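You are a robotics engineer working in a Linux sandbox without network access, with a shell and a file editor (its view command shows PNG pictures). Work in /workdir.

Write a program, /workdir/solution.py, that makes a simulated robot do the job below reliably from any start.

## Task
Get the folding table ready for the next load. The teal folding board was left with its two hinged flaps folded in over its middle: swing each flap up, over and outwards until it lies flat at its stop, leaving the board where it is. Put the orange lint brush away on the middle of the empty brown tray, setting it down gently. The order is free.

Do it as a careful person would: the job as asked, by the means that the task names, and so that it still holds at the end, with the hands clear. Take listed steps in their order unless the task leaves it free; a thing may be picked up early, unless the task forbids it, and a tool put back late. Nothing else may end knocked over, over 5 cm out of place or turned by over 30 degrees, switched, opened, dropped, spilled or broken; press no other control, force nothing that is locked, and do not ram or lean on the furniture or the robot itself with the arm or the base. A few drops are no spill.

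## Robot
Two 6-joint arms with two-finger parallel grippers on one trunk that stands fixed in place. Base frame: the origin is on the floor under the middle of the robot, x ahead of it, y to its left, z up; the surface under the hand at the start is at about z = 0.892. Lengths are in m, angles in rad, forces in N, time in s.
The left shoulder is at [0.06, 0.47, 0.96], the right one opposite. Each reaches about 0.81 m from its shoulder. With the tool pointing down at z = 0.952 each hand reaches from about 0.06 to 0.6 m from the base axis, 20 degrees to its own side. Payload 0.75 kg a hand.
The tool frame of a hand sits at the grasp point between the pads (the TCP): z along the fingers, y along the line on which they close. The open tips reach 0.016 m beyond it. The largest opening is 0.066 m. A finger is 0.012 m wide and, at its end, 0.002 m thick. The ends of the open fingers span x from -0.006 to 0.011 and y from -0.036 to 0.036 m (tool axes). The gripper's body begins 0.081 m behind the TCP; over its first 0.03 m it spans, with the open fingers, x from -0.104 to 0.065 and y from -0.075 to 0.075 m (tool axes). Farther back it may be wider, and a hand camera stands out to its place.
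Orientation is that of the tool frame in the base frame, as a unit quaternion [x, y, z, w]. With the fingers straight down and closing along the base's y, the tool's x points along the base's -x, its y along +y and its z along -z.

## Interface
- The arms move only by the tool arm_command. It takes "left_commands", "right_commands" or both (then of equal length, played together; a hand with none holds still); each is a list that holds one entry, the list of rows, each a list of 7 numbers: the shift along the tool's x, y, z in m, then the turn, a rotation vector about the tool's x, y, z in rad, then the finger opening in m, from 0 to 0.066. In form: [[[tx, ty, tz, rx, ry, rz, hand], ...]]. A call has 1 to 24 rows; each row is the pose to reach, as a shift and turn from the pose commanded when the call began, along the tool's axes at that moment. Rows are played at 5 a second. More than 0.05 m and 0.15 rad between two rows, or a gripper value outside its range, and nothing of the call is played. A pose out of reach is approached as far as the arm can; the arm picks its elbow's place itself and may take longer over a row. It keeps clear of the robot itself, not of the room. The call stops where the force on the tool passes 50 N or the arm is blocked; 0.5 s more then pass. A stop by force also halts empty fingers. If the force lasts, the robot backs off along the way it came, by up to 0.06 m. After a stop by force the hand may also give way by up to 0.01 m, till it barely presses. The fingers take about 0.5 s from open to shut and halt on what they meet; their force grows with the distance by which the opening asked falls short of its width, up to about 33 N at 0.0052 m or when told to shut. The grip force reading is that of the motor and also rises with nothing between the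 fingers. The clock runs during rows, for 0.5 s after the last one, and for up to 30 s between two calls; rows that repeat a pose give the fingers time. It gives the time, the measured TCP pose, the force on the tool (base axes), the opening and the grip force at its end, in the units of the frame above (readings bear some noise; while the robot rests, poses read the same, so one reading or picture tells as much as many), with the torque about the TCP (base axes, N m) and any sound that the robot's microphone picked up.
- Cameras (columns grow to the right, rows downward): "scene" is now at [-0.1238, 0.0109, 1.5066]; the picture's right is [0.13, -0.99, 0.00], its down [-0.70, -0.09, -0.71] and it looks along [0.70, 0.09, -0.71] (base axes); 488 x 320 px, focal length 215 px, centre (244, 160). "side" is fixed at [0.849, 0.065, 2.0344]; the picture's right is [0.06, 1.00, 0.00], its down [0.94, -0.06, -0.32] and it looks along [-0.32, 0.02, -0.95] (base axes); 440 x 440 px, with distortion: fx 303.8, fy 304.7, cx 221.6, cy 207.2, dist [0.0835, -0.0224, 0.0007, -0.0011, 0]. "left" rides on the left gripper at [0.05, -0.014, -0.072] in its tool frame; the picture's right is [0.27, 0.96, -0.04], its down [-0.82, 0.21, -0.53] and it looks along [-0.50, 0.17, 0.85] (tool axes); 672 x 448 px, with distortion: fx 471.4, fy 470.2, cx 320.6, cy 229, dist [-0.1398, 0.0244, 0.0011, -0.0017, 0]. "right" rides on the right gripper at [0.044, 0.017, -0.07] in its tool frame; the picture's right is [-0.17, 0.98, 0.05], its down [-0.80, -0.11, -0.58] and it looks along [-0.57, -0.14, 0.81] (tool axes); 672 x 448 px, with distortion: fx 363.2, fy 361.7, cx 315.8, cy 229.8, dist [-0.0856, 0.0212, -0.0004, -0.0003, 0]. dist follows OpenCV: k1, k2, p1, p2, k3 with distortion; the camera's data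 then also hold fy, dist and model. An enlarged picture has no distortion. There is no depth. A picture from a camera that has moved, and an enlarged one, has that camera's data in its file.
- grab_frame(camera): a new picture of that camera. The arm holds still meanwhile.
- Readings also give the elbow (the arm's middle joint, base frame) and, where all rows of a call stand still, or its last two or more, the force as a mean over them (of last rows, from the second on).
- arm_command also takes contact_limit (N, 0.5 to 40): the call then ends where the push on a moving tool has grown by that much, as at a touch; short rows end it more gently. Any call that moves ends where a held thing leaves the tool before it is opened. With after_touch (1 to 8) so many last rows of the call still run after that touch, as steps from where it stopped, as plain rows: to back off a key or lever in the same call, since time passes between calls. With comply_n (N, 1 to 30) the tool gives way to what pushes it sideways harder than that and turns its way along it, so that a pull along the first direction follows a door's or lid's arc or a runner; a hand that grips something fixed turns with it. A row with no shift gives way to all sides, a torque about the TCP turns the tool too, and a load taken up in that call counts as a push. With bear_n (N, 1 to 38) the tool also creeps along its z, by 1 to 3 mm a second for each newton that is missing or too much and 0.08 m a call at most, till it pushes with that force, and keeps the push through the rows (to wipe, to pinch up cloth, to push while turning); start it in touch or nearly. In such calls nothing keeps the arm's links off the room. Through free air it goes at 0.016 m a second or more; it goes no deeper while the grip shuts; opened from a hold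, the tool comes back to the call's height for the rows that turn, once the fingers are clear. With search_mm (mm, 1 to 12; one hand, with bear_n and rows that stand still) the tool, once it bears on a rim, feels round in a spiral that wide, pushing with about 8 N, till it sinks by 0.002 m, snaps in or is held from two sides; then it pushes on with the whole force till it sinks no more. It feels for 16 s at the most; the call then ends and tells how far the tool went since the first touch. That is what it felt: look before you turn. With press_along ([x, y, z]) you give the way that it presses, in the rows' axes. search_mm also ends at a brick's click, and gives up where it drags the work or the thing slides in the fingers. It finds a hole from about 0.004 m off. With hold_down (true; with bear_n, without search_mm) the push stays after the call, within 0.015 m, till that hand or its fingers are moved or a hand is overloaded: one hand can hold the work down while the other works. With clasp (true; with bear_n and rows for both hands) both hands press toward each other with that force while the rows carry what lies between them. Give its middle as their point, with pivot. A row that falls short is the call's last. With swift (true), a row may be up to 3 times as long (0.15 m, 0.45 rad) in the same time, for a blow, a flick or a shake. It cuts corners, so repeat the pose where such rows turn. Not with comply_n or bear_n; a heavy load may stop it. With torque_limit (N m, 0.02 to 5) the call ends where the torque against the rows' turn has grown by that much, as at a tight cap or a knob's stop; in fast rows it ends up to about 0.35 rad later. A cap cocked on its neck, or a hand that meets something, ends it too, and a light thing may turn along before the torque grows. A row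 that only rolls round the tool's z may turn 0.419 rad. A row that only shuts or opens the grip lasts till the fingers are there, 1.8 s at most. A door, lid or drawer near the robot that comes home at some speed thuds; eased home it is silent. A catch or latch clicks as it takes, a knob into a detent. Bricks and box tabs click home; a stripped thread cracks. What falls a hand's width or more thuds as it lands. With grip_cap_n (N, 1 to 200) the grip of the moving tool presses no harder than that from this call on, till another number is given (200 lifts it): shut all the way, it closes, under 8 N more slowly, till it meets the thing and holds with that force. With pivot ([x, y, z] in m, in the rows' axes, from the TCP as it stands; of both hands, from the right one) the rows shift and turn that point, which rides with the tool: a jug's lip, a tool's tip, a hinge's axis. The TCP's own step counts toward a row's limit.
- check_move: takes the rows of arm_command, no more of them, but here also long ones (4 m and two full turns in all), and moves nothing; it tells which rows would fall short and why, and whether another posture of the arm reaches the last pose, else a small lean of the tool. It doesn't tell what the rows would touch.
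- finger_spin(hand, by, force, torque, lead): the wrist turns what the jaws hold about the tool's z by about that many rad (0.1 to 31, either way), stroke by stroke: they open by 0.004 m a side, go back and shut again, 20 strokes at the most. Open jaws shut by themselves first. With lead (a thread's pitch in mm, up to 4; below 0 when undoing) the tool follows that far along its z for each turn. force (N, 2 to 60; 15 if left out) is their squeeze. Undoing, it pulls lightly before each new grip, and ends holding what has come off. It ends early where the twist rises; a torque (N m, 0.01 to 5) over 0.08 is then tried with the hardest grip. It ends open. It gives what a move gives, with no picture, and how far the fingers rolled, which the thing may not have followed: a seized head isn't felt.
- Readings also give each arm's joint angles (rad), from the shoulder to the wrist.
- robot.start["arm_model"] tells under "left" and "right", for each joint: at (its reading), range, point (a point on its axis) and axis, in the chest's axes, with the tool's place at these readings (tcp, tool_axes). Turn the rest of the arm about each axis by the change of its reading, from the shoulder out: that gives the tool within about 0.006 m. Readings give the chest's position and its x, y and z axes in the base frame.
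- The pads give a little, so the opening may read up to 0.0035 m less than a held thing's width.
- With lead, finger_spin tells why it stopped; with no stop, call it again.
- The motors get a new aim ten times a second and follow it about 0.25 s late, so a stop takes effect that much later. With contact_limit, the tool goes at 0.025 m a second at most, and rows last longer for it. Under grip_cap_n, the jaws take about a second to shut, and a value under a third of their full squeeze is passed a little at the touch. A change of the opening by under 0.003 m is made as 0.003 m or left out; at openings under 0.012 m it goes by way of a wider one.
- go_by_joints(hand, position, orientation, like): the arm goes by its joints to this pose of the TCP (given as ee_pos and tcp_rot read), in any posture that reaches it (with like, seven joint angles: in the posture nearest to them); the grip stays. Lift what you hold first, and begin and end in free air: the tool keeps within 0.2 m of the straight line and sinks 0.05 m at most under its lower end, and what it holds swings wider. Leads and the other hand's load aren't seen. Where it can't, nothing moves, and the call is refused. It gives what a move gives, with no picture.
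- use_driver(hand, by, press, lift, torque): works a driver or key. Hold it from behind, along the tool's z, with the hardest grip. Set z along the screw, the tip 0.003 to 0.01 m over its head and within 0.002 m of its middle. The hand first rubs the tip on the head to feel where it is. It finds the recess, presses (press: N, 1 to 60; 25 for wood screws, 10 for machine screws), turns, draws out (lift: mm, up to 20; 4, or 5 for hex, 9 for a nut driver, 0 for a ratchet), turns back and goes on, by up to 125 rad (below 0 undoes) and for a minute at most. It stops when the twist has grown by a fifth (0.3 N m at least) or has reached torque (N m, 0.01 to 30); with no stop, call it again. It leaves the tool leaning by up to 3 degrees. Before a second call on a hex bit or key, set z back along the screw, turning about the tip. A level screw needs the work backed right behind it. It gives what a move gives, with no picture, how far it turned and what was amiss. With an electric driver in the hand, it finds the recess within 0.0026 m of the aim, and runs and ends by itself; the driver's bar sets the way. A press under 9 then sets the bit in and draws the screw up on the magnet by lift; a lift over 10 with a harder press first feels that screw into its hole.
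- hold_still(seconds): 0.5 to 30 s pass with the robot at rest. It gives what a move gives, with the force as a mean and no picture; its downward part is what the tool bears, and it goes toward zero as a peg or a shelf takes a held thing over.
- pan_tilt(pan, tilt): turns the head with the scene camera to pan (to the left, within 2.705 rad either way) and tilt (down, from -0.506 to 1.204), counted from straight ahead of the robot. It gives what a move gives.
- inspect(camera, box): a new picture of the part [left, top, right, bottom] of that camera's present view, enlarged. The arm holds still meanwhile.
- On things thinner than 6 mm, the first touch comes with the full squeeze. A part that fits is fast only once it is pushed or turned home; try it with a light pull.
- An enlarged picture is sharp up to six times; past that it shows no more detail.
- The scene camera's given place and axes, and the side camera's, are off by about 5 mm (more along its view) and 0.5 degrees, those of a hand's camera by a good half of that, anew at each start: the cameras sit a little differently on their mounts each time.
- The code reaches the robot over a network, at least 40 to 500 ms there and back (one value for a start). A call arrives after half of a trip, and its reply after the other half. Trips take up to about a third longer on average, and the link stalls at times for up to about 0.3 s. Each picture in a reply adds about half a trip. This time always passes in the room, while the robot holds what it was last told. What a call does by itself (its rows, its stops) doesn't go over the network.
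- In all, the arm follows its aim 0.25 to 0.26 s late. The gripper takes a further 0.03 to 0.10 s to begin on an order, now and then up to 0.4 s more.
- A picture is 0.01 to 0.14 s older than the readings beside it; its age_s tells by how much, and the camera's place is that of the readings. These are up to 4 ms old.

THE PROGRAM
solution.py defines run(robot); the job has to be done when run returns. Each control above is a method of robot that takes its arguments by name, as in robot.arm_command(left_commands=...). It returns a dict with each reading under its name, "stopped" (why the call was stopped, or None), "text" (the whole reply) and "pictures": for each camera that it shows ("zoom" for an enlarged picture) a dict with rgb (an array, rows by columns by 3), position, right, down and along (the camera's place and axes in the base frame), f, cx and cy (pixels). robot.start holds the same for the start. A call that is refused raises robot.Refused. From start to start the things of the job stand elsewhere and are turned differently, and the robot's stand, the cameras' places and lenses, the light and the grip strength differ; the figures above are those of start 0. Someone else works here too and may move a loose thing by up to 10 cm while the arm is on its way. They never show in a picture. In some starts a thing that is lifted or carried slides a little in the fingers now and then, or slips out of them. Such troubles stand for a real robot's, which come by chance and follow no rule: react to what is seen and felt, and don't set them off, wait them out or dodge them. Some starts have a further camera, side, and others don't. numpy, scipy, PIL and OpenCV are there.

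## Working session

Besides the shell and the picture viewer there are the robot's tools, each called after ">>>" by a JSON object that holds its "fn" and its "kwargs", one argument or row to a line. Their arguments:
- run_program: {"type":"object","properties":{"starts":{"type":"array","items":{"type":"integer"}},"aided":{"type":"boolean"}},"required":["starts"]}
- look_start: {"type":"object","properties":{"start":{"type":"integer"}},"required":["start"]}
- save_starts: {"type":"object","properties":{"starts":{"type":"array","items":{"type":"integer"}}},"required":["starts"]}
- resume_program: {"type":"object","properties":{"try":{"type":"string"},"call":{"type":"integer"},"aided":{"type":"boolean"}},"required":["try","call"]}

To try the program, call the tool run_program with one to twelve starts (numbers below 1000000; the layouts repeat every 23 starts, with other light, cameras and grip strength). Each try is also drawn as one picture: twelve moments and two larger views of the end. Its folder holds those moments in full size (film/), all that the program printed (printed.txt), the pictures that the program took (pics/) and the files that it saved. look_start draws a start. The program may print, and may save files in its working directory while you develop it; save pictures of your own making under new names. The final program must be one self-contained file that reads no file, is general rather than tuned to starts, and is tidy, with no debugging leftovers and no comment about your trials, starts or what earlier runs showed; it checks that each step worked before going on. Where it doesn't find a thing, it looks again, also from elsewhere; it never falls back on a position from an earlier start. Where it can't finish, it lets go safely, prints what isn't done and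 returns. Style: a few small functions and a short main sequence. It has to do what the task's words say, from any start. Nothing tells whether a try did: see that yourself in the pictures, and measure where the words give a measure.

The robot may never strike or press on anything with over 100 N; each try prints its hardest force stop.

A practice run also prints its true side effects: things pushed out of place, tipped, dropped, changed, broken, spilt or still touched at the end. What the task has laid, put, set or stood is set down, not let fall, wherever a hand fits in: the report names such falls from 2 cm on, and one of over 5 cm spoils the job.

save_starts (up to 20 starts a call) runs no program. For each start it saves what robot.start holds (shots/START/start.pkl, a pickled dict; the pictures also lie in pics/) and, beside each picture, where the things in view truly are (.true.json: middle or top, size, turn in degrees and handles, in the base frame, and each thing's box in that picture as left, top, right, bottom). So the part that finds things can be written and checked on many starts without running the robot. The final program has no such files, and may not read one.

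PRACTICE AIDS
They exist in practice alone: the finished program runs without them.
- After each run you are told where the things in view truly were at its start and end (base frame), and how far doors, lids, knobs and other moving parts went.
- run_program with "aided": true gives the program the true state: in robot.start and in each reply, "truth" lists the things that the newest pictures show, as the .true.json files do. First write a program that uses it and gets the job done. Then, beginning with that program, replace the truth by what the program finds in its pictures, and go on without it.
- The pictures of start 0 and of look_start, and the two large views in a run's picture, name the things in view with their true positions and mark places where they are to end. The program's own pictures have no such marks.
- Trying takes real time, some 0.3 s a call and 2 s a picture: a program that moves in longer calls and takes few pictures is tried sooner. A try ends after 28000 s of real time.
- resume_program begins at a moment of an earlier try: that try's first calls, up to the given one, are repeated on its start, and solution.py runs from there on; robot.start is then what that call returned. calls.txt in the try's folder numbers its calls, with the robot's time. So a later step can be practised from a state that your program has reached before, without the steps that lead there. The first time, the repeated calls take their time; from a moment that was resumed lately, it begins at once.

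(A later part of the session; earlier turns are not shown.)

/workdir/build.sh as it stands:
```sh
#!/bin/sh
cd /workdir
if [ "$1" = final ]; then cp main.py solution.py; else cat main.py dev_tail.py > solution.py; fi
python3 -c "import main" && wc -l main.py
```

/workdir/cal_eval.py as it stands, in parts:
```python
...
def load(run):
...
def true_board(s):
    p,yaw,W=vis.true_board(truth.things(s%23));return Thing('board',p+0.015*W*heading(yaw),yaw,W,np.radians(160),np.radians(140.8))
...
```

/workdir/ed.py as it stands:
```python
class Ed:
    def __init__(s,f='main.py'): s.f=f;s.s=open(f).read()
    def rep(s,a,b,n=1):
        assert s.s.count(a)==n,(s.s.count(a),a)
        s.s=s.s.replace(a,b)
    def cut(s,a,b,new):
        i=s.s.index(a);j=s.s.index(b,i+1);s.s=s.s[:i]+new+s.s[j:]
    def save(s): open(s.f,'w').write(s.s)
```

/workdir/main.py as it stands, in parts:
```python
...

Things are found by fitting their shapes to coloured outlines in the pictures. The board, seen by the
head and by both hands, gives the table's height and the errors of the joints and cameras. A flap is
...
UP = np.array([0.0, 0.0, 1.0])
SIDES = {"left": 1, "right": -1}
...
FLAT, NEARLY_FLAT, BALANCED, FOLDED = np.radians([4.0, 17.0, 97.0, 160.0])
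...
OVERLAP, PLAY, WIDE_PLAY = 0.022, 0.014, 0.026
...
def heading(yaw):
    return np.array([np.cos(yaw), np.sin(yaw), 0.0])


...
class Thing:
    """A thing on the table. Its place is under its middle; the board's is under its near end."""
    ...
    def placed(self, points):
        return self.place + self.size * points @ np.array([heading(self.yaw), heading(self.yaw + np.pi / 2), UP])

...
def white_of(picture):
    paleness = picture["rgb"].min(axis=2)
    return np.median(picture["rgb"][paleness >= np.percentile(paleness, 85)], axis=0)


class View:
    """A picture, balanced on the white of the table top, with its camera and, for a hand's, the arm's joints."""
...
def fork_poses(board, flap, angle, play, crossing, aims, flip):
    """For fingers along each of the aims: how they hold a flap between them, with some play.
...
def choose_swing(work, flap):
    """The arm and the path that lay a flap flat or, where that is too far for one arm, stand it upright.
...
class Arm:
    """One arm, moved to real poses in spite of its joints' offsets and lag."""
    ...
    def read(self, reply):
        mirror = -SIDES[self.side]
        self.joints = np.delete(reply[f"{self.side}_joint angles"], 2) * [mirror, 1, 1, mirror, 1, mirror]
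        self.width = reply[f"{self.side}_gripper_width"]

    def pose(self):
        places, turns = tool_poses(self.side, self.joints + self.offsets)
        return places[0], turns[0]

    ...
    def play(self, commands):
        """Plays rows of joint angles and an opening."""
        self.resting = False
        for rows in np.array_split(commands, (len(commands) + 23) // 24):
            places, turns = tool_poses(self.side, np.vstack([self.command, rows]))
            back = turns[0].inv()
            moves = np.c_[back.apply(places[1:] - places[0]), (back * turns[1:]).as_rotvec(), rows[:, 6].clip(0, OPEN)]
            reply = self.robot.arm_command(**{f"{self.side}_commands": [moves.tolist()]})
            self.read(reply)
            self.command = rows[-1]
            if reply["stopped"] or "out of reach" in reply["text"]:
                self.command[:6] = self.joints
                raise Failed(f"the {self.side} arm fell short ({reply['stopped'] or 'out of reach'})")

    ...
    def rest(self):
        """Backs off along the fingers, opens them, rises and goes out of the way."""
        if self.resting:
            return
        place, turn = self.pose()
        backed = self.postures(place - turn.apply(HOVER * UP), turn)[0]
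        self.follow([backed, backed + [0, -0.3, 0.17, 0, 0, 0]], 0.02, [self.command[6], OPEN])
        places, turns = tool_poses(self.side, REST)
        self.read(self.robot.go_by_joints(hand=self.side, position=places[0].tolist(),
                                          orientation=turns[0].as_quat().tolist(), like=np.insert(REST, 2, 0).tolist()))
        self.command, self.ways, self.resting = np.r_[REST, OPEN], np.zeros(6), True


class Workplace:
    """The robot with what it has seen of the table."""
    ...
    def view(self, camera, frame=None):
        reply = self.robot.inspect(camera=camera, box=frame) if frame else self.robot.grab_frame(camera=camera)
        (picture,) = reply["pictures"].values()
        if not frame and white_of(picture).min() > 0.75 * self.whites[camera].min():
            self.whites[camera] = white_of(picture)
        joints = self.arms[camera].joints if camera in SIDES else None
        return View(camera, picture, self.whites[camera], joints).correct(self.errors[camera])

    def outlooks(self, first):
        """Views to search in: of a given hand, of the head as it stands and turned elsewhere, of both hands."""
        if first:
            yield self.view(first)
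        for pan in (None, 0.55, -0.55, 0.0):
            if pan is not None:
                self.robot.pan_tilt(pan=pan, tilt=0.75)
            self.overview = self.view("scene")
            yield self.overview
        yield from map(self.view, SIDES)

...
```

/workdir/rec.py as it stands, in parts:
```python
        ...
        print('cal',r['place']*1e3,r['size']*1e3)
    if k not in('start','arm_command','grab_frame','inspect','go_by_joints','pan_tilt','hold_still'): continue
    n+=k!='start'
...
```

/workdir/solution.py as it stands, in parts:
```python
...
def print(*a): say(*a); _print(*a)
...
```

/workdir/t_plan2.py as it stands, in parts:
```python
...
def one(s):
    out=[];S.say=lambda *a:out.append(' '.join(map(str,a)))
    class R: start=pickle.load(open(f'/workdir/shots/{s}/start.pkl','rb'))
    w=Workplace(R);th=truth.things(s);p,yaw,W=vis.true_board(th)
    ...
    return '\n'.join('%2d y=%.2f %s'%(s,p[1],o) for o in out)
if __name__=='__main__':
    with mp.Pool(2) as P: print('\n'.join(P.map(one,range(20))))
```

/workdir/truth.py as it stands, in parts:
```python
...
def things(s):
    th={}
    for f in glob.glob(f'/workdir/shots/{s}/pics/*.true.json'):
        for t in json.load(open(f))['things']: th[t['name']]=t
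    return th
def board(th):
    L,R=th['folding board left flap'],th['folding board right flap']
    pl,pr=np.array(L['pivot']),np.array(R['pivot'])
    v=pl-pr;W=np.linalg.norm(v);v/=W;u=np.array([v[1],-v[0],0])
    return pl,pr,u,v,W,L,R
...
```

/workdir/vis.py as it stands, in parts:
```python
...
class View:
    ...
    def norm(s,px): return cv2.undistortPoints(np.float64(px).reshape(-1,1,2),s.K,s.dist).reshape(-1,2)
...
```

```bash
cd /workdir && cp main.py main_014.py && sed -n 1,862p runs/013_start3/solution.py > main.py && tail -3 main.py && ./build.sh && cp main.py main_013.py && cat > mjs.py <<'E'
# own small physics model of fork + board, to compare stroke shapes
import mujoco,numpy as np
from scipy.spatial.transform import Rotation,Slerp
import main as M
def model(b,mu_t,mu_p,fr,ratio=1.0):
    W=b.size;L=M.BOARD_LENGTH*W;mf=0.07*ratio;mm=0.17
    fl=''
    for n,s in(('l',1),('r',-1)):
        fl+=f'''<body pos="{L/2} {s*W/2} {M.HINGE_HEIGHT*W}"><joint name="{n}" axis="{s} 0 0" range="0 2.7925" frictionloss="{fr*mf*9.8*.38*W}" damping="0.002" solreffriction="0.005 1" solimpfriction="0.99 0.999 0.001"/>
        <geom type="box" pos="0 {s*.3775*W} {-M.FLAP_OFFSET*W}" size="{L/2} {.3515*W} {.01*W}" mass="{mf}" friction="0.3"/></body>'''
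    F=M.FINGER-[0,.033,0];v=lambda s:' '.join(map(str,(F*[1,s,1]).ravel()))
    fg=''.join(f'''<body name="m{i}" mocap="true" pos="0 0 2"/><body name="f{i}" pos="0 0 2" gravcomp="1"><freejoint/><inertial pos="0 0 0" mass="3" diaginertia=".03 .03 .03"/><geom type="mesh" mesh="k{i}" contype="0" friction="{mu_p}" priority="1"/></body>''' for i in(0,1))
    x=f'''<mujoco><compiler angle="radian"/><option timestep="0.002" cone="elliptic" impratio="10" integrator="implicitfast" noslip_iterations="3"/><default><geom solref="0.005 1" solimp="0.95 0.99 0.001"/></default>
    <asset><mesh name="k0" vertex="{v(1)}"/><mesh name="k1" vertex="{v(-1)}"/></asset>
    <worldbody><geom type="plane" pos="0 0 {b.place[2]}" size="2 2 1" friction="{mu_t}" priority="1"/>
    <body pos="{b.place[0]} {b.place[1]} {b.place[2]}" euler="0 0 {b.yaw}"><freejoint/><geom type="box" pos="{L/2} 0 {.0185*W}" size="{L/2} {.473*W} {.0185*W}" mass="{mm}"/>{fl}</body>{fg}</worldbody>
    <equality><weld body1="m0" body2="f0" solref="0.02 1"/><weld body1="m1" body2="f1" solref="0.02 1"/></equality></mujoco>'''
    return mujoco.MjModel.from_xml_string(x)
def stroke(b,flap,plan,mu_t,mu_p,fr,err=np.zeros(3),ratio=1.0,sag=1.0,trace=False):
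    places,turns,op,aways=plan;m=model(b,mu_t,mu_p,fr,ratio);d=mujoco.MjData(m);d.qpos[7:9]=b.left,b.right
    P=np.vstack([places[0]+aways[0],places,places[-1]+aways[-1]]);T=turns[[0,*range(len(places)),len(places)-1]];O=np.minimum(np.r_[op[0],op,op[-1]],M.OPEN)
    rise=np.r_[0,np.diff(P[:,2])];P=P+err;P[:,2]-=sag*np.clip(rise*.5,0,.007)
    k=7+(flap=='right');q0=d.qpos[:3].copy();out=[];ow=O[0]
    def put(p,t,o):
        q=np.roll(t.as_quat(),1);y=t.as_matrix()[:,1]*o/2
        d.mocap_pos[:]=p+y,p-y;d.mocap_quat[:]=q
    put(P[0],T[0],O[0])
    for i in(0,1): d.qpos[9+7*i:12+7*i]=d.mocap_pos[i];d.qpos[12+7*i:16+7*i]=d.mocap_quat[i]
    mujoco.mj_step(m,d,100)
    def state():
        yaw=2*np.arctan2(d.qpos[6],d.qpos[3]);mid=d.qpos[:3]+M.heading(yaw)*1.52*b.size-q0-M.heading(b.yaw)*1.52*b.size
        return np.r_[np.degrees(d.qpos[k]),mid[:2]*1e3,np.degrees(yaw-b.yaw)]
    for i in range(1,len(P)):
        n=int(max(np.linalg.norm(P[i]-P[i-1])/.025,abs(O[i]-O[i-1])/.04,.3)/.02);s=np.linspace(0,1,n+1)[1:];R=Slerp([0,1],T[[i-1,i]])(s);Q=np.roll(R.as_quat(),1,1);Y=R.as_matrix()[:,:,1]*(O[i-1]+s*(O[i]-O[i-1]))[:,None]/2;C=P[i-1]+s[:,None]*(P[i]-P[i-1])
        for j in range(n):
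            d.mocap_pos[0]=C[j]+Y[j];d.mocap_pos[1]=C[j]-Y[j];d.mocap_quat[:]=Q[j];mujoco.mj_step(m,d,10)
        out.append(state())
    mujoco.mj_step(m,d,400);out.append(state())
    return np.array(out) if trace else out[-1]
E
cat > t_mj.py <<'E'
import pickle,sys,numpy as np,time
import main as M,mjs,truth,vis
from main import *
np.set_printoptions(precision=0,suppress=True,linewidth=220)
def setup(s):
    class R: start=pickle.load(open(f'/workdir/shots/{s}/start.pkl','rb'))
    w=Workplace(R);th=truth.things(s);p,yaw,W=vis.true_board(th)
    b=Thing('board',p+0.015*W*heading(yaw),yaw,W,right=np.radians(140.5));w.table=p[2]
    pic=R.start['pictures']['scene'];w.overview=View('scene',pic,white_of(pic),None)
    w.overview.masks['litter']&=cv2.dilate(cv2.morphologyEx(np.uint8(w.overview.masks['robot']),cv2.MORPH_OPEN,np.ones((3,3))),np.ones((7,7)))==0
    return w,b
if __name__=='__main__':
  w,b=setup(17);b=replace(b,right=0);w.known['board']=b
  plan=choose_swing(w,'left')[1:];d=plan[1].apply(UP);print(np.degrees(np.arctan2(d[:,1],d[:,0])),np.degrees(np.arcsin(-d[:,2])),plan[2]*1e3,sep='\n')
  for mt in(.15,.25,.4):
    for mp in(.4,.8,1.3):
      for fr in (.12,.3):
        t=time.time();o=mjs.stroke(b,'left',plan,mt,mp,fr,err=np.array([-.006,0,0]),trace=True)
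        print(mt,mp,fr,*o[[3,6,9,12,15,-1]],'%.1f'%(time.time()-t))
E
python3 t_mj.py
```

```text
        print("Not done: the flaps of the folding board do not both lie flat.")
    if not brush_away:
        print("Not done: the lint brush is not on the middle of the tray.")
862 main.py
[-11.  -6.  -0.   0.   0.  -0.   0.   0.  -0.  -0.  -0.   0.  -0.  -0.   0.  -0.   0.  -6.]
[40. 40. 40. 40. 40. 40. 40. 40. 40. 40. 40. 40. 40. 40. 46. 46. 52. 52.]
[57. 40. 36. 32. 29. 25. 21. 18. 20. 23. 27. 31. 34. 38. 46. 48. 57. 55.]
0.15 0.4 0.12 [151.   1.   1.  -0.] [122.   3.   3.  -1.] [92.  3.  4. -1.] [45.  3.  4. -1.] [ 9.  3.  4. -1.] [-1.  4.  3. -1.] 0.2
0.15 0.4 0.3 [151.   1.   1.  -0.] [129.   6.   9.  -2.] [123.  14.  23.  -6.] [161.  14.  23.  -7.] [161.  14.  23.  -7.] [161.  14.  23.  -7.] 0.1
0.15 0.8 0.12 [151.   1.   1.  -0.] [121.   2.   3.  -1.] [92.  3.  4. -1.] [45.  3.  4. -1.] [ 9.  3.  4. -1.] [-1.  3.  3. -1.] 0.2
0.15 0.8 0.3 [151.   1.   1.  -0.] [122.   2.   3.  -1.] [98.  4.  7. -2.] [47.  4.  7. -2.] [ 7.  4.  7. -2.] [-1.  4.  7. -2.] 0.1
0.15 1.3 0.12 [151.   1.   1.  -0.] [121.   2.   3.  -1.] [92.  3.  4. -1.] [45.  3.  3. -1.] [ 9.  3.  4. -1.] [-1.  3.  3. -1.] 0.2
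0.15 1.3 0.3 [151.   1.   1.  -0.] [121.   2.   3.  -1.] [96.  3.  6. -2.] [46.  4.  6. -2.] [ 8.  4.  6. -2.] [-1.  4.  7. -2.] 0.2
0.25 0.4 0.12 [151.   1.   1.  -0.] [120.   2.   2.  -1.] [90.  2.  2. -1.] [44.  2.  2. -1.] [10.  2.  2. -1.] [-1.  3.  2. -1.] 0.1
0.25 0.4 0.3 [151.   1.   1.  -0.] [122.   3.   3.  -1.] [92.  3.  3. -1.] [45.  3.  3. -1.] [ 9.  3.  3. -1.] [-0.  3.  3. -1.] 0.1
0.25 0.8 0.12 [151.   1.   1.  -0.] [121.   3.   3.  -1.] [91.  3.  3. -1.] [44.  3.  3. -1.] [10.  3.  3. -1.] [-1.  3.  2. -1.] 0.2
0.25 0.8 0.3 [151.   1.   1.  -0.] [122.   3.   3.  -1.] [92.  3.  3. -1.] [44.  3.  3. -1.] [ 9.  3.  3. -1.] [-0.  4.  2. -1.] 0.2
0.25 1.3 0.12 [151.   1.   1.  -0.] [121.   3.   3.  -1.] [91.  3.  3. -1.] [44.  3.  3. -1.] [ 9.  3.  3. -1.] [-1.  3.  2. -1.] 0.2
0.25 1.3 0.3 [151.   1.   1.  -0.] [121.   3.   3.  -1.] [92.  3.  3. -1.] [44.  3.  3. -1.] [ 9.  3.  3. -1.] [-0.  3.  2. -1.] 0.2
0.4 0.4 0.12 [151.   0.   0.  -0.] [118.   0.   0.  -0.] [86.  0.  0. -0.] [44.  0.  0. -0.] [12.  0.  0. -0.] [-1.  1. -0. -0.] 0.1
0.4 0.4 0.3 [151.   1.   0.  -0.] [118.   1.   1.  -0.] [88.  1.  1. -0.] [44.  1.  1. -0.] [11.  1.  1. -0.] [-0.  1.  0. -0.] 0.1
0.4 0.8 0.12 [151.   1.   1.  -0.] [119.   2.   1.  -0.] [89.  2.  1. -0.] [44.  2.  1. -0.] [10.  2.  1. -0.] [-1.  3.  1. -0.] 0.1
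0.4 0.8 0.3 [151.   1.   1.  -0.] [120.   2.   2.  -1.] [90.  2.  2. -1.] [44.  2.  2. -1.] [10.  2.  2. -1.] [-0.  3.  1. -1.] 0.1
0.4 1.3 0.12 [151.   1.   1.  -0.] [120.   3.   2.  -1.] [90.  3.  2. -1.] [44.  3.  2. -1.] [10.  3.  2. -1.] [-1.  3.  1. -0.] 0.2
0.4 1.3 0.3 [151.   1.   1.  -0.] [120.   2.   2.  -1.] [90.  2.  2. -1.] [44.  3.  2. -1.] [10.  3.  2. -1.] [-0.  3.  1. -1.] 0.2
```

```bash
cd /workdir && python3 - <<'E'
from ed import Ed
e=Ed()
e.rep("def fork_poses(board, flap, angle, play, crossing, aims, flip):","def fork_poses(board, flap, angle, play, crossing, depth, aims, flip):")
e.rep("overlap = OVERLAP + 0.008","overlap = depth + 0.008")
e.rep("beyond = OVERLAP * cosine","beyond = depth * cosine")
e.rep("(crossing + OVERLAP * aims","(crossing + depth * aims")
e.rep("        stations = [(start, WIDE_PLAY, first)] + [(angle, PLAY, first if angle > BALANCED else last) for angle in angles]\n","        stations = make_stations(angles, first, last)\n")
e.rep("def choose_swing(","""V = dict(play=0.014, slip=0, sslip=0, deep=0)
def make_stations(angles, first, last):
    out = []
    for angle in angles:
        crossing = first if angle > BALANCED else last
        rising = np.clip((angle - BALANCED + 0.2) / 1.0, 0, 1)
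        depth = OVERLAP + V['deep'] * np.sin(angle) ** 2
        if crossing[0] == 0: crossing = crossing + [0, V['slip'] * rising]
        else: depth += V['sslip'] * rising
        out.append((angle, V['play'] if angle > 0.9 else PLAY, crossing, depth))
    return [(angles[0], WIDE_PLAY, *out[0][2:])] + out


def choose_swing(""")
e.save()
E
cat > t_mj2.py <<'E'
import sys,multiprocessing as mp
from t_mj import *
VS=eval(sys.argv[1]);LAY=eval(sys.argv[2]) if len(sys.argv)>2 else [17,14,3,12];N=40
def one(a):
    v,s=a;M.V.update(D);M.V.update(v);w,b=setup(s);res=[]
    for flap in('right','left'):
        for k in range(2):
            w.known['board']=b
            try: plan=M.choose_swing(w,flap)[1:]
            except Failed: res.append((flap[0],None));break
            flat=plan[0][-1][2]-b.place[2]<0.06;g=np.random.default_rng(s);o=[]
            for i in range(N):
                o.append(mjs.stroke(b,flap,plan,np.exp(g.uniform(np.log(.1),np.log(.35))),g.uniform(.3,1.3),g.uniform(.15,.55),g.normal(0,.0035,3)*[1,1,.7]))
            o=np.array(o);ok=(o[:,0]<4) if flat else (o[:,0]<115)
            res.append((flap[0]+('' if flat else '^'),np.c_[ok,np.hypot(o[:,1],o[:,2]),abs(o[:,3])]))
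            if flat: break
            b=replace(b,**{flap:BALANCED})
        b=replace(b,**{flap:0})
    return res
D=dict(M.V)
if __name__=='__main__':
  with mp.Pool(2) as P:
    for v in VS:
        R=P.map(one,[(v,s) for s in LAY]);A=np.vstack([r for x in R for _,r in x if r is not None])
        print(v,'fail %.1f%% move mean %.1f p95 %.0f |'%(100-100*A[:,0].mean(),A[:,1].mean(),np.percentile(A[:,1],95)),' | '.join(' '.join('%s:%s'%(n,'X' if r is None else '%d/%.0f'%(N-r[:,0].sum(),r[:,1].mean())) for n,r in x) for x in R),flush=True)
E
time python3 t_mj2.py "[{},dict(play=.008),dict(play=.004),dict(slip=.018),dict(slip=.018,sslip=.008),dict(deep=.012),dict(deep=.012,play=.008),dict(deep=.012,play=.008,slip=.018)]"
```

```text
{} fail 22.0% move mean 18.9 p95 58 | r^:7/10 r:0/1 l:11/19 | r^:13/12 r:0/1 l:14/17 | r:14/48 l:11/13 | r:11/53 l:7/16
{'play': 0.008} fail 30.2% move mean 26.7 p95 140 | r^:19/15 r:0/1 l:17/19 | r^:19/16 r:0/1 l:15/45 | r:16/51 l:10/13 | r:16/77 l:9/29
{'play': 0.004} fail 30.2% move mean 31.1 p95 219 | r^:17/14 r:0/1 l:17/33 | r^:17/15 r:0/1 l:16/36 | r:20/79 l:9/15 | r:21/102 l:4/15
{'slip': 0.018} fail 24.5% move mean 17.8 p95 53 | r^:7/10 r:0/1 l:16/16 | r^:13/12 r:0/2 l:19/21 | r:14/42 l:14/13 | r:11/53 l:4/10
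{'slip': 0.018, 'sslip': 0.008} fail 16.5% move mean 9.0 p95 33 | r^:4/6 r:0/1 l:16/16 | r^:5/7 r:0/2 l:19/21 | r:5/13 l:14/13 | r:0/5 l:3/8
{'deep': 0.012} fail 27.0% move mean 72.5 p95 79 | r^:10/11 r:0/0 l:23/38 | r^:8/11 r:0/1 l:26/38 | r:14/95 l:17/407 | r:0/12 l:10/114
{'deep': 0.012, 'play': 0.008} fail 29.8% move mean 38.9 p95 195 | r^:7/11 r:0/0 l:23/58 | r^:8/12 r:0/1 l:26/56 | r:22/123 l:18/84 | r:3/20 l:12/25
{'deep': 0.012, 'play': 0.008, 'slip': 0.018} fail 28.5% move mean 36.2 p95 207 | r^:7/11 r:0/0 l:20/24 | r^:8/12 r:0/1 l:21/30 | r:22/124 l:21/114 | r:3/20 l:12/26
real	7m48.601s
user	15m11.891s
sys	0m1.083s
```

```bash
cd /workdir && cat > t_mj3.py <<'E'
import sys
from t_mj import *
M.V.update(eval(sys.argv[1]));s=int(sys.argv[2]);flap=sys.argv[3];w,b=setup(s)
if flap=='left': b=replace(b,right=0)
w.known['board']=b;arm,*plan=M.choose_swing(w,flap);d=plan[1].apply(UP);print(arm.side,np.degrees(np.arctan2(d[:,1],d[:,0])-b.yaw),np.degrees(np.arcsin(-d[:,2])),plan[2]*1e3,sep='\n')
g=np.random.default_rng(s)
for i in range(40):
    a=np.exp(g.uniform(np.log(.1),np.log(.35))),g.uniform(.3,1.3),g.uniform(.15,.55),g.normal(0,.0035,3)*[1,1,.7]
    o=mjs.stroke(b,flap,plan,*a,trace=True)
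    if o[-1,0]>(4 if len(o)>12 else 115) or np.hypot(*o[-1,1:3])>20: print('%.2f %.1f %.2f'%a[:3],a[3]*1e3,str(o[::2].round().astype(int).tolist()).replace(', ',' '))
E
python3 t_mj3.py "{}" 17 left;  python3 t_mj3.py "{}" 3 right
```

```text
left
[-5.  1.  7.  7.  7.  7.  7.  7.  7.  7.  7.  7.  7.  7.  7.  7.  7.  1.]
[40. 40. 40. 40. 40. 40. 40. 40. 40. 40. 40. 40. 40. 40. 46. 46. 52. 52.]
[57. 40. 36. 32. 29. 25. 21. 18. 20. 23. 27. 31. 34. 38. 46. 48. 57. 55.]
0.13 0.5 0.33 [ 4. -3. -2.] [[160 0 0 0] [158 1 0 0] [140 3 1 0] [126 7 8 -2] [121 12 19 -5] [119 18 27 -7] [118 22 34 -10] [117 29 40 -12] [117 40 47 -15] [161 40 47 -15]]
0.10 0.6 0.29 [ 0. -5.  2.] [[160 0 0 0] [158 1 0 0] [140 3 1 0] [126 6 7 -2] [121 12 18 -5] [121 17 28 -8] [123 23 36 -10] [135 34 46 -14] [161 40 50 -15] [161 40 50 -15]]
0.11 0.5 0.51 [2. 0. 2.] [[160 0 0 0] [157 2 0 0] [139 5 2 -1] [131 12 13 -4] [128 19 25 -7] [128 24 32 -9] [161 25 32 -9] [161 25 32 -9] [161 25 32 -9] [161 25 32 -9]]
0.10 0.7 0.34 [ 0. -5.  1.] [[160 0 0 0] [159 1 0 0] [140 3 1 0] [125 5 6 -2] [121 10 18 -5] [120 16 27 -7] [119 20 34 -9] [119 28 39 -12] [119 39 45 -14] [161 40 45 -15]]
0.16 0.3 0.53 [ 1. -6.  3.] [[160 0 0 0] [158 1 0 0] [140 4 2 -1] [134 9 15 -4] [133 13 30 -8] [132 18 42 -11] [131 23 48 -13] [131 31 52 -15] [131 42 55 -17] [161 43 55 -17]]
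0.12 1.2 0.49 [ 1. -2.  2.] [[160 0 0 0] [157 1 0 0] [138 3 1 0] [119 4 2 -1] [106 6 7 -2] [102 9 16 -4] [94 11 22 -6] [77 12 23 -7] [-1 12 23 -7] [-1 12 23 -7]]
0.17 0.3 0.51 [-6. -4. -0.] [[160 0 0 0] [160 0 0 0] [144 2 3 -1] [135 8 13 -3] [138 14 21 -6] [161 14 21 -6] [161 14 21 -6] [161 14 21 -6] [161 14 21 -6] [161 14 21 -6]]
0.12 1.1 0.53 [-2. -1. -3.] [[160 0 0 0] [160 0 0 0] [141 2 1 0] [122 3 3 -1] [114 6 13 -4] [113 11 23 -6] [111 15 31 -8] [110 21 36 -11] [109 32 44 -14] [109 33 45 -14]]
0.16 0.6 0.46 [-1. -1. -2.] [[160 0 0 0] [160 0 0 0] [141 2 1 0] [124 5 6 -2] [118 9 16 -4] [116 14 25 -7] [114 19 32 -9] [113 24 37 -11] [112 35 45 -14] [112 36 46 -14]]
0.11 0.5 0.24 [-2. -2.  1.] [[160 0 0 0] [159 1 0 0] [140 2 1 0] [126 6 7 -2] [122 11 19 -5] [123 17 29 -8] [127 24 38 -11] [161 29 45 -13] [161 29 45 -13] [161 29 45 -13]]
0.11 0.8 0.36 [-1.  0. -1.] [[160 0 0 0] [159 0 0 0] [140 2 1 0] [121 4 3 -1] [113 7 13 -4] [110 11 22 -6] [108 16 30 -8] [106 20 35 -10] [103 31 44 -14] [102 32 46 -14]]
0.10 0.4 0.21 [-4.  1.  1.] [[160 0 0 0] [160 0 0 0] [141 3 2 -1] [134 11 14 -4] [161 15 21 -6] [161 15 21 -6] [161 15 21 -6] [161 15 21 -6] [161 15 21 -6] [161 15 21 -6]]
right
[-36. -30. -18.  -7.  -1.   4.   4.   4.   4.   4.   4.  10.  10.  10.  10.  16.]
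[52. 52. 52. 52. 52. 46. 46. 46. 46. 46. 46. 46. 46. 46. 46. 46.]
[43. 32. 30. 29. 26. 24. 19. 20. 24. 28. 33. 36. 41. 45. 49. 51.]
0.11 0.5 0.47 [-2. -2. -1.] [[143 0 0 0] [143 -2 -9 2] [143 -3 -21 4] [143 -3 -21 4] [143 -3 -21 4] [143 -3 -21 4] [143 -3 -21 4] [143 -3 -21 4] [143 -3 -21 4]]
0.18 0.5 0.44 [12.  1. -1.] [[143 0 0 0] [140 -1 -5 1] [131 -4 -17 3] [122 -7 -30 6] [145 -9 -50 6] [95 -10 -36 7] [79 -10 -36 7] [19 -9 -35 7] [0 -7 -33 6]]
0.17 0.9 0.45 [-1.  2. -1.] [[143 0 0 0] [140 -1 -4 1] [128 -3 -13 3] [119 -6 -26 6] [167 -7 -99 2] [173 -18 -217 -13] [145 -29 -343 -30] [143 -24 -344 -30] [143 -24 -344 -30]]
0.16 0.4 0.41 [3. 2. 0.] [[143 0 0 0] [142 -2 -6 1] [143 -5 -19 4] [143 -5 -19 4] [143 -5 -19 4] [143 -5 -19 4] [143 -5 -19 4] [143 -5 -19 4] [143 -5 -19 4]]
0.15 1.0 0.44 [-3. -6.  1.] [[143 0 0 0] [137 -1 -5 1] [122 -2 -11 2] [112 -6 -22 5] [107 -4 -31 7] [101 -1 -37 8] [96 2 -41 10] [89 6 -46 12] [86 7 -49 13]]
0.13 1.0 0.45 [-3.  3. -5.] [[143 0 0 0] [140 0 -3 1] [128 -2 -14 3] [132 -12 -34 7] [169 -13 -130 -2] [157 -38 -255 -20] [177 -39 -271 -17] [183 -38 -273 -17] [183 -62 -278 -17]]
0.11 0.7 0.18 [ 1. -4.  3.] [[143 0 0 0] [141 -1 -8 2] [143 -3 -19 4] [143 -3 -19 4] [143 -3 -19 4] [143 -3 -19 4] [143 -3 -18 4] [143 -3 -18 4] [143 -3 -18 4]]
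0.12 0.6 0.35 [6. 3. 2.] [[143 0 0 0] [142 -1 -7 1] [143 -3 -17 3] [143 -3 -17 3] [143 -3 -17 3] [143 -3 -17 3] [143 -2 -17 3] [143 -2 -17 3] [143 -2 -17 3]]
0.13 0.8 0.43 [-3. -3.  3.] [[143 0 0 0] [139 -1 -6 1] [130 -3 -18 4] [125 -7 -36 7] [143 -6 -128 -2] [152 -13 -201 -7] [173 -14 -218 -4] [182 -14 -222 -4] [182 -38 -225 -4]]
0.19 0.4 0.34 [ 3.  1. -1.] [[143 0 0 0] [140 -1 -5 1] [128 -3 -14 3] [114 -5 -22 4] [98 -5 -22 4] [83 -5 -22 4] [35 -5 -21 4] [8 -4 -21 4] [0 -4 -20 4]]
0.10 0.8 0.23 [-3.  0. -0.] [[143 0 0 0] [141 -1 -6 1] [143 -3 -21 4] [143 -3 -21 4] [143 -3 -20 4] [143 -3 -20 4] [143 -3 -20 4] [143 -3 -20 4] [143 -3 -20 4]]
0.14 0.9 0.28 [6. 3. 3.] [[143 0 0 0] [140 0 -4 1] [126 -2 -12 2] [116 -5 -23 5] [143 -6 -47 7] [100 -7 -42 7] [86 -7 -42 7] [19 -7 -42 7] [-1 -6 -41 7]]
0.17 0.7 0.43 [ 5.  2. -1.] [[143 0 0 0] [140 -1 -4 1] [129 -3 -14 3] [120 -6 -27 6] [154 -8 -63 5] [98 -9 -45 6] [83 -9 -45 6] [32 -9 -45 6] [0 -7 -43 6]]
0.12 0.6 0.29 [-5.  2.  2.] [[143 0 0 0] [143 -1 -8 2] [143 -3 -17 3] [143 -3 -17 3] [143 -3 -17 3] [143 -3 -17 3] [143 -3 -17 3] [143 -3 -17 3] [143 -3 -17 3]]
0.12 0.7 0.42 [ 0. -5. -1.] [[143 0 0 0] [140 -1 -8 2] [137 -4 -26 5] [143 -4 -27 5] [143 -4 -27 5] [143 -4 -27 5] [143 -4 -27 5] [143 -4 -27 5] [143 -4 -27 5]]
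0.18 0.3 0.36 [6. 1. 0.] [[143 0 0 0] [141 -1 -5 1] [133 -5 -20 4] [143 -7 -29 6] [143 -7 -29 6] [143 -7 -29 6] [143 -7 -29 6] [143 -7 -29 6] [143 -7 -29 6]]
0.16 0.7 0.44 [-6.  2. -0.] [[143 0 0 0] [139 0 -4 1] [129 -3 -15 3] [122 -6 -30 6] [168 -7 -114 0] [151 -28 -319 -32] [143 -41 -350 -36] [143 -41 -350 -36] [143 -38 -353 -36]]
0.10 1.1 0.32 [ 4. -7.  0.] [[143 0 0 0] [138 -1 -6 1] [128 -3 -18 4] [131 -10 -44 9] [141 -10 -96 9] [156 -11 -120 14] [175 -12 -136 16] [182 -12 -139 17] [182 -35 -143 16]]
```

```bash
cd /workdir && cat > t_abc.py <<'E'
# replay measured finger paths of a run in the small model; find parameters that give the same board motion
import pickle,sys,numpy as np,truth,vis,mjs,mujoco,multiprocessing as mp
from main import *
from scipy.interpolate import CubicSpline
from scipy.spatial.transform import Slerp
np.set_printoptions(precision=2,suppress=True,linewidth=220)
L=pickle.load(open('runs/013_start17/log.pkl','rb'));n=0;last={};S={}
class R: start=L[0][2]
arms={s:Arm(R,s) for s in SIDES}
for k,kw,r in L:
    if k=='cal':
        for s in SIDES: arms[s].offsets=kw[s][3:]
    if k not in('start','arm_command','grab_frame','inspect','go_by_joints','pan_tilt','hold_still'): continue
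    n+=k!='start'
    for t in r.get('truth',[]): last[t['name']]=t
    if k=='start': p,_,W0=vis.true_board(last)
    if k=='arm_command':
        a=arms[list(kw)[0].split('_')[0]];a.read(r);pl,pr,u,v,W,Lf,Rf=truth.board(last);c=(pl+pr)/2-1.5235*W0*u;c[2]=p[2]
        S[n]=(*a.pose(),a.width,Thing('board',c,np.arctan2(u[1],u[0]),W0,*np.radians([Lf['now'],Rf['now']])))
del L
def st(b,b0,flap): return np.r_[np.degrees(getattr(b,flap)),(b.placed(np.array([1.52,0,0]))-b0.placed(np.array([1.52,0,0])))[:2]*1e3,np.degrees(b.yaw-b0.yaw)]
def replay(ns,flap,mt,mp_,fr,ratio,err):
    b=S[ns[0]][3];m=mjs.model(b,mt,mp_,fr,ratio);d=mujoco.MjData(m);d.qpos[7:9]=b.left,b.right
    T=Rotation.concatenate([S[n][1] for n in ns]);P=np.array([S[n][0] for n in ns])+err;Y=T.as_matrix()[:,:,1]*np.array([S[n][2] for n in ns])[:,None]/2
    t=np.arange(len(ns));s=np.linspace(0,t[-1],t[-1]*70+1);A=CubicSpline(t,np.stack([P+Y,P-Y],1))(s);Q=np.roll(Slerp(t,T)(s).as_quat(),1,1);out=[]
    for i in(0,1): d.qpos[9+7*i:12+7*i]=A[0,i];d.qpos[12+7*i:16+7*i]=Q[0]
    for j in range(len(s)):
        d.mocap_pos[:]=A[j];d.mocap_quat[:]=Q[j];mujoco.mj_step(m,d,10)
        if j and j%70==0: out.append(st(Thing('board',d.qpos[:3].copy(),2*np.arctan2(d.qpos[6],d.qpos[3]),b.size,*d.qpos[7:9]),b,flap))
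    return np.array(out),np.array([st(S[n][3],b,flap) for n in ns[1:]])
ST=[([126,127,128,129,130],'left'),([144,145,146,147],'left'),([95,96,97],'right'),([110,111,112],'right')]
def one(i):
    g=np.random.default_rng(i);x=np.array([np.exp(g.uniform(np.log(.1),np.log(.8))),g.uniform(.2,1.4),g.uniform(.1,.7),np.exp(g.uniform(np.log(.7),np.log(4)))]);err=g.normal(0,.002,3)
    c=[]
    for ns,f in ST:
        a,b=replay(ns,f,*x,err);c.append(np.sqrt((((a-b)/[3,3,3,1])**2).mean()))
        if c[0]>3: return np.r_[9,x,err*1e3,9,9,9,9]
    return np.r_[np.mean(c),x,err*1e3,c]
if __name__=='__main__':
    with mp.Pool(2) as P: A=np.array(P.map(one,range(5000)))
    A=A[A[:,0].argsort()];print(A[:30]);np.save('abc.npy',A)
    for ns,f in ST: print(np.hstack(replay(ns,f,*A[0,1:5],A[0,5:8]/1e3)).round(1))
E
time python3 t_abc.py
```

```text
[[ 0.73  0.18  0.49  0.34  1.06 -0.84 -2.37  2.44  0.71  1.66  0.31  0.25]
 [ 0.85  0.2   0.45  0.55  0.94 -0.06 -0.83  2.58  0.5   2.51  0.29  0.11]
 [ 0.9   0.26  0.66  0.49  2.12  1.06 -3.51  5.58  0.73  1.71  0.95  0.18]
 [ 0.92  0.17  0.52  0.46  0.79 -3.28 -2.71  4.68  0.64  2.44  0.32  0.28]
 [ 0.94  0.23  0.54  0.43  1.41 -0.45 -1.53  1.04  0.55  2.64  0.34  0.24]
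 [ 0.96  0.3   0.54  0.53  1.88  2.25 -3.73  1.24  0.67  2.71  0.16  0.28]
 [ 0.97  0.3   0.52  0.48  1.98  0.45 -3.15 -1.06  1.43  1.87  0.18  0.4 ]
 [ 0.97  0.32  0.4   0.47  2.03  3.8  -2.62 -0.95  0.81  2.32  0.54  0.22]
 [ 1.01  0.27  0.68  0.39  3.01  3.56 -1.94  2.04  0.56  1.73  1.65  0.1 ]
 [ 1.01  0.26  0.62  0.44  2.3   0.58 -1.22  4.2   1.01  1.74  1.24  0.05]
 [ 1.02  0.22  0.35  0.47  1.14 -1.28  0.41  1.43  1.58  1.96  0.38  0.16]
 [ 1.06  0.32  0.45  0.6   1.9   3.36 -0.64  2.68  0.82  2.27  0.27  0.88]
 [ 1.07  0.2   1.26  0.33  1.44 -0.77 -4.34 -0.78  0.7   2.12  0.93  0.52]
 [ 1.08  0.26  1.37  0.26  3.31 -2.18 -4.04 -1.44  0.83  2.17  0.74  0.59]
 [ 1.11  0.29  0.93  0.35  3.94  0.03 -5.15  0.21  1.15  1.91  0.85  0.51]
 [ 1.11  0.17  1.29  0.1   1.95 -0.98 -4.37 -1.5   0.96  1.32  0.35  1.8 ]
 [ 1.11  0.23  0.56  0.53  1.1   0.77 -2.66 -2.16  0.72  2.86  0.47  0.4 ]
 [ 1.12  0.14  0.89  0.33  1.23 -1.3  -3.66  3.36  0.55  1.39  2.22  0.32]
 [ 1.13  0.38  1.28  0.51  3.06  0.22 -5.14 -1.56  0.8   2.69  0.45  0.57]
 [ 1.13  0.19  0.54  0.61  0.74 -1.12 -2.41  0.25  0.64  2.89  0.39  0.6 ]
 [ 1.13  0.12  1.08  0.42  1.14 -1.68 -2.96  3.81  0.42  1.24  2.51  0.35]
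 [ 1.14  0.2   0.82  0.32  1.78  1.84 -4.08  0.76  0.55  1.9   1.76  0.34]
 [ 1.14  0.23  0.59  0.55  1.06 -2.25 -1.99  0.73  0.66  3.27  0.27  0.36]
 [ 1.14  0.18  0.9   0.51  0.71 -0.19 -4.56 -0.13  1.16  2.7   0.22  0.49]
 [ 1.15  0.12  1.13  0.17  1.36 -1.34 -3.33  0.88  0.48  1.39  1.93  0.8 ]
 [ 1.15  0.34  1.38  0.47  2.82 -0.53 -4.55 -0.57  0.69  2.52  0.89  0.51]
 [ 1.18  0.18  1.25  0.4   1.34  0.86 -4.01 -1.08  0.52  1.77  1.99  0.43]
 [ 1.18  0.2   0.91  0.27  2.14 -2.36 -3.56  0.12  0.76  1.64  1.84  0.5 ]
 [ 1.19  0.27  0.46  0.5   1.44  0.04 -3.22  0.72  0.71  3.13  0.56  0.34]
 [ 1.19  0.37  1.01  0.49  3.38 -2.04 -2.51  2.23  0.65  3.59  0.2   0.32]]
[[151.6   1.3   1.5  -0.4 149.4   0.5   2.   -0.4]
 [126.3   4.5   6.5  -1.8 124.4   5.    6.   -1.5]
 [116.4  10.9  19.8  -5.3 115.9  11.   21.   -5.3]
 [110.9  16.8  30.   -8.2 116.   18.   35.1  -9.1]]
[[152.3   3.1   3.9  -1.2 150.1   0.5   4.   -1.3]
 [131.2   8.6  13.1  -3.7 129.2   1.   15.5  -4.2]
 [122.7  16.5  30.3  -8.1 124.3   5.   39.1  -8.8]]
[[126.8   0.1  -1.2   0.3 127.1  -0.5  -1.    0.4]
 [ 99.7   0.3  -2.9   0.7 101.6   0.5  -4.    1.1]]
[[83.5  0.  -0.   0.  84.7  0.   0.   0. ]
 [44.3  0.1 -0.  -0.  46.1  0.   0.   0. ]]
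real	4m40.893s
user	9m9.619s
sys	0m1.223s
```

```bash
cd /workdir && cat > t_mj4.py <<'E'
import sys,multiprocessing as mp
from t_mj import *
A=np.load('abc.npy')[:30];N=60
# case: flap, end(deg), knots(deg), yaw, dip, along, inward, depth, play (mm) at the knots
def mk(flap,end,kn,yaw,dip,al,inw,dep,play=14):
    b=Thing('board',np.array([.6,0,.8]),0,.16,right=np.radians(141.5) if flap=='right' else 0)
    start=getattr(b,flap);ang=np.linspace(start,np.radians(end),int((start-np.radians(end))/.18)+2);ang=np.r_[start,ang];out=[]
    f=lambda v,a:np.interp(-np.degrees(a),-np.array(kn),np.broadcast_to(v,len(kn)))
    for i,a in enumerate(ang):
        aim=Rotation.from_euler('ZY',[[f(yaw,a),f(dip,a)]],degrees=True).apply([1,0,0])
        out.append(fork_poses(b,flap,a,f(play,a)/1e3 if i else WIDE_PLAY,np.array([f(al,a),f(inw,a)])/1e3,f(dep,a)/1e3,aim,-1))
    p,t,o,aw,_=zip(*out)
    return b,flap,(np.vstack(p),Rotation.concatenate(t),np.hstack(o),np.vstack(aw))
def draw(i):
    g=np.random.default_rng(i);mt,mp_,fr,ra=A[i%30,1:5];return mt*g.uniform(.7,1.05),mp_,fr,g.normal(0,.003,3)*[1,1,.7],ra
def one(c):
    a=mk(*c);o=np.array([mjs.stroke(*a,*draw(i)) for i in range(N)]);bad=o[:,0]>(4 if c[1]==0 else 112);mv=np.hypot(o[:,1],o[:,2])
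    return '%s open %.0f: fail %d >20mm %d median %.0f p90 %.0f'%(str(c).replace(' ',''),a[2][2].max()*1e3,bad.sum(),(mv>20).sum(),np.median(mv),np.percentile(mv,90))
def go(C):
    with mp.Pool(2) as P: print('\n'.join(P.map(one,C,1)))
E
cat > x1.py <<'E'
from t_mj4 import *
K=(160,135,95,60)
go([('left',0,K,5,40,0,20,22),
('left',0,K,5,30,0,20,22),
('left',0,K,5,40,0,10,22),
('left',0,K,5,40,0,(20,20,4,20),22),
('left',0,K,5,40,0,(25,25,4,20),(24,30,30,22)),
('left',0,K,5,40,0,(20,20,4,20),(24,34,26,22)),
('left',0,K,5,40,0,(20,20,4,20),(24,30,36,22)),
('left',0,K,5,30,0,(20,20,4,20),(30,34,30,22)),
('left',0,K,(20,20,5,5),40,0,(20,20,4,20),(24,34,26,22)),
('left',0,K,(20,20,5,5),40,0,(20,20,4,20),(24,34,34,22),(14,10,6,14)),
('left',0,K,(36,36,5,5),40,22,0,22),
('left',0,K,(36,36,5,5),40,22,0,(30,36,22,22)),
('left',0,K,(36,36,5,5),40,22,0,(30,40,40,22),(14,10,6,14)),
('left',93,K,40,40,22,0,(30,36,20,22)),
])
K=(141,125,95,60)
go([('right',0,K,(-36,-14,4,4),(52,52,46,46),22,0,22),
('right',0,K,(-36,-14,4,4),(52,52,46,46),22,0,(34,30,20,22)),
('right',0,K,(-36,-30,0,4),(46,46,46,46),22,0,(34,30,20,22)),
('right',0,K,(-36,-30,0,4),(46,46,46,46),22,0,(28,25,16,22)),
('right',0,K,0,40,0,(20,16,4,20),(26,26,26,22)),
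('right',93,K,-33,(46,46,40,40),22,0,22),
('right',93,K,-33,(46,46,40,40),22,0,(28,25,12,12)),
('right',93,K,-33,(46,46,40,40),22,0,(34,30,16,16)),
])
E
time python3 x1.py
```

```text
('left',0,(160,135,95,60),5,40,0,20,22) open 54: fail 22 >20mm 23 median 10 p90 54
('left',0,(160,135,95,60),5,30,0,20,22) open 45: fail 13 >20mm 15 median 6 p90 48
('left',0,(160,135,95,60),5,40,0,10,22) open 54: fail 20 >20mm 25 median 13 p90 60
('left',0,(160,135,95,60),5,40,0,(20,20,4,20),22) open 54: fail 8 >20mm 8 median 6 p90 24
('left',0,(160,135,95,60),5,40,0,(25,25,4,20),(24,30,30,22)) open 56: fail 10 >20mm 10 median 11 p90 33
('left',0,(160,135,95,60),5,40,0,(20,20,4,20),(24,34,26,22)) open 56: fail 9 >20mm 10 median 10 p90 28
('left',0,(160,135,95,60),5,40,0,(20,20,4,20),(24,30,36,22)) open 56: fail 11 >20mm 14 median 13 p90 37
('left',0,(160,135,95,60),5,30,0,(20,20,4,20),(30,34,30,22)) open 49: fail 0 >20mm 2 median 5 p90 8
('left',0,(160,135,95,60),(20,20,5,5),40,0,(20,20,4,20),(24,34,26,22)) open 52: fail 7 >20mm 10 median 9 p90 29
('left',0,(160,135,95,60),(20,20,5,5),40,0,(20,20,4,20),(24,34,34,22),(14,10,6,14)) open 52: fail 9 >20mm 10 median 10 p90 48
('left',0,(160,135,95,60),(36,36,5,5),40,22,0,22) open 129: fail 0 >20mm 1 median 6 p90 14
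('left',0,(160,135,95,60),(36,36,5,5),40,22,0,(30,36,22,22)) open 129: fail 0 >20mm 1 median 7 p90 14
('left',0,(160,135,95,60),(36,36,5,5),40,22,0,(30,40,40,22),(14,10,6,14)) open 129: fail 0 >20mm 11 median 11 p90 23
('left',93,(160,135,95,60),40,40,22,0,(30,36,20,22)) open 51: fail 12 >20mm 2 median 8 p90 18
('right',0,(141,125,95,60),(-36,-14,4,4),(52,52,46,46),22,0,22) open 166: fail 28 >20mm 40 median 25 p90 99
('right',0,(141,125,95,60),(-36,-14,4,4),(52,52,46,46),22,0,(34,30,20,22)) open 166: fail 16 >20mm 26 median 16 p90 41
('right',0,(141,125,95,60),(-36,-30,0,4),(46,46,46,46),22,0,(34,30,20,22)) open 166: fail 3 >20mm 7 median 4 p90 24
('right',0,(141,125,95,60),(-36,-30,0,4),(46,46,46,46),22,0,(28,25,16,22)) open 166: fail 3 >20mm 6 median 5 p90 20
('right',0,(141,125,95,60),0,40,0,(20,16,4,20),(26,26,26,22)) open 52: fail 10 >20mm 13 median 8 p90 30
('right',93,(141,125,95,60),-33,(46,46,40,40),22,0,22) open 41: fail 23 >20mm 6 median 14 p90 20
('right',93,(141,125,95,60),-33,(46,46,40,40),22,0,(28,25,12,12)) open 43: fail 3 >20mm 1 median 2 p90 6
('right',93,(141,125,95,60),-33,(46,46,40,40),22,0,(34,30,16,16)) open 45: fail 3 >20mm 0 median 2 p90 9
real	2m3.656s
user	3m57.488s
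sys	0m0.294s
```

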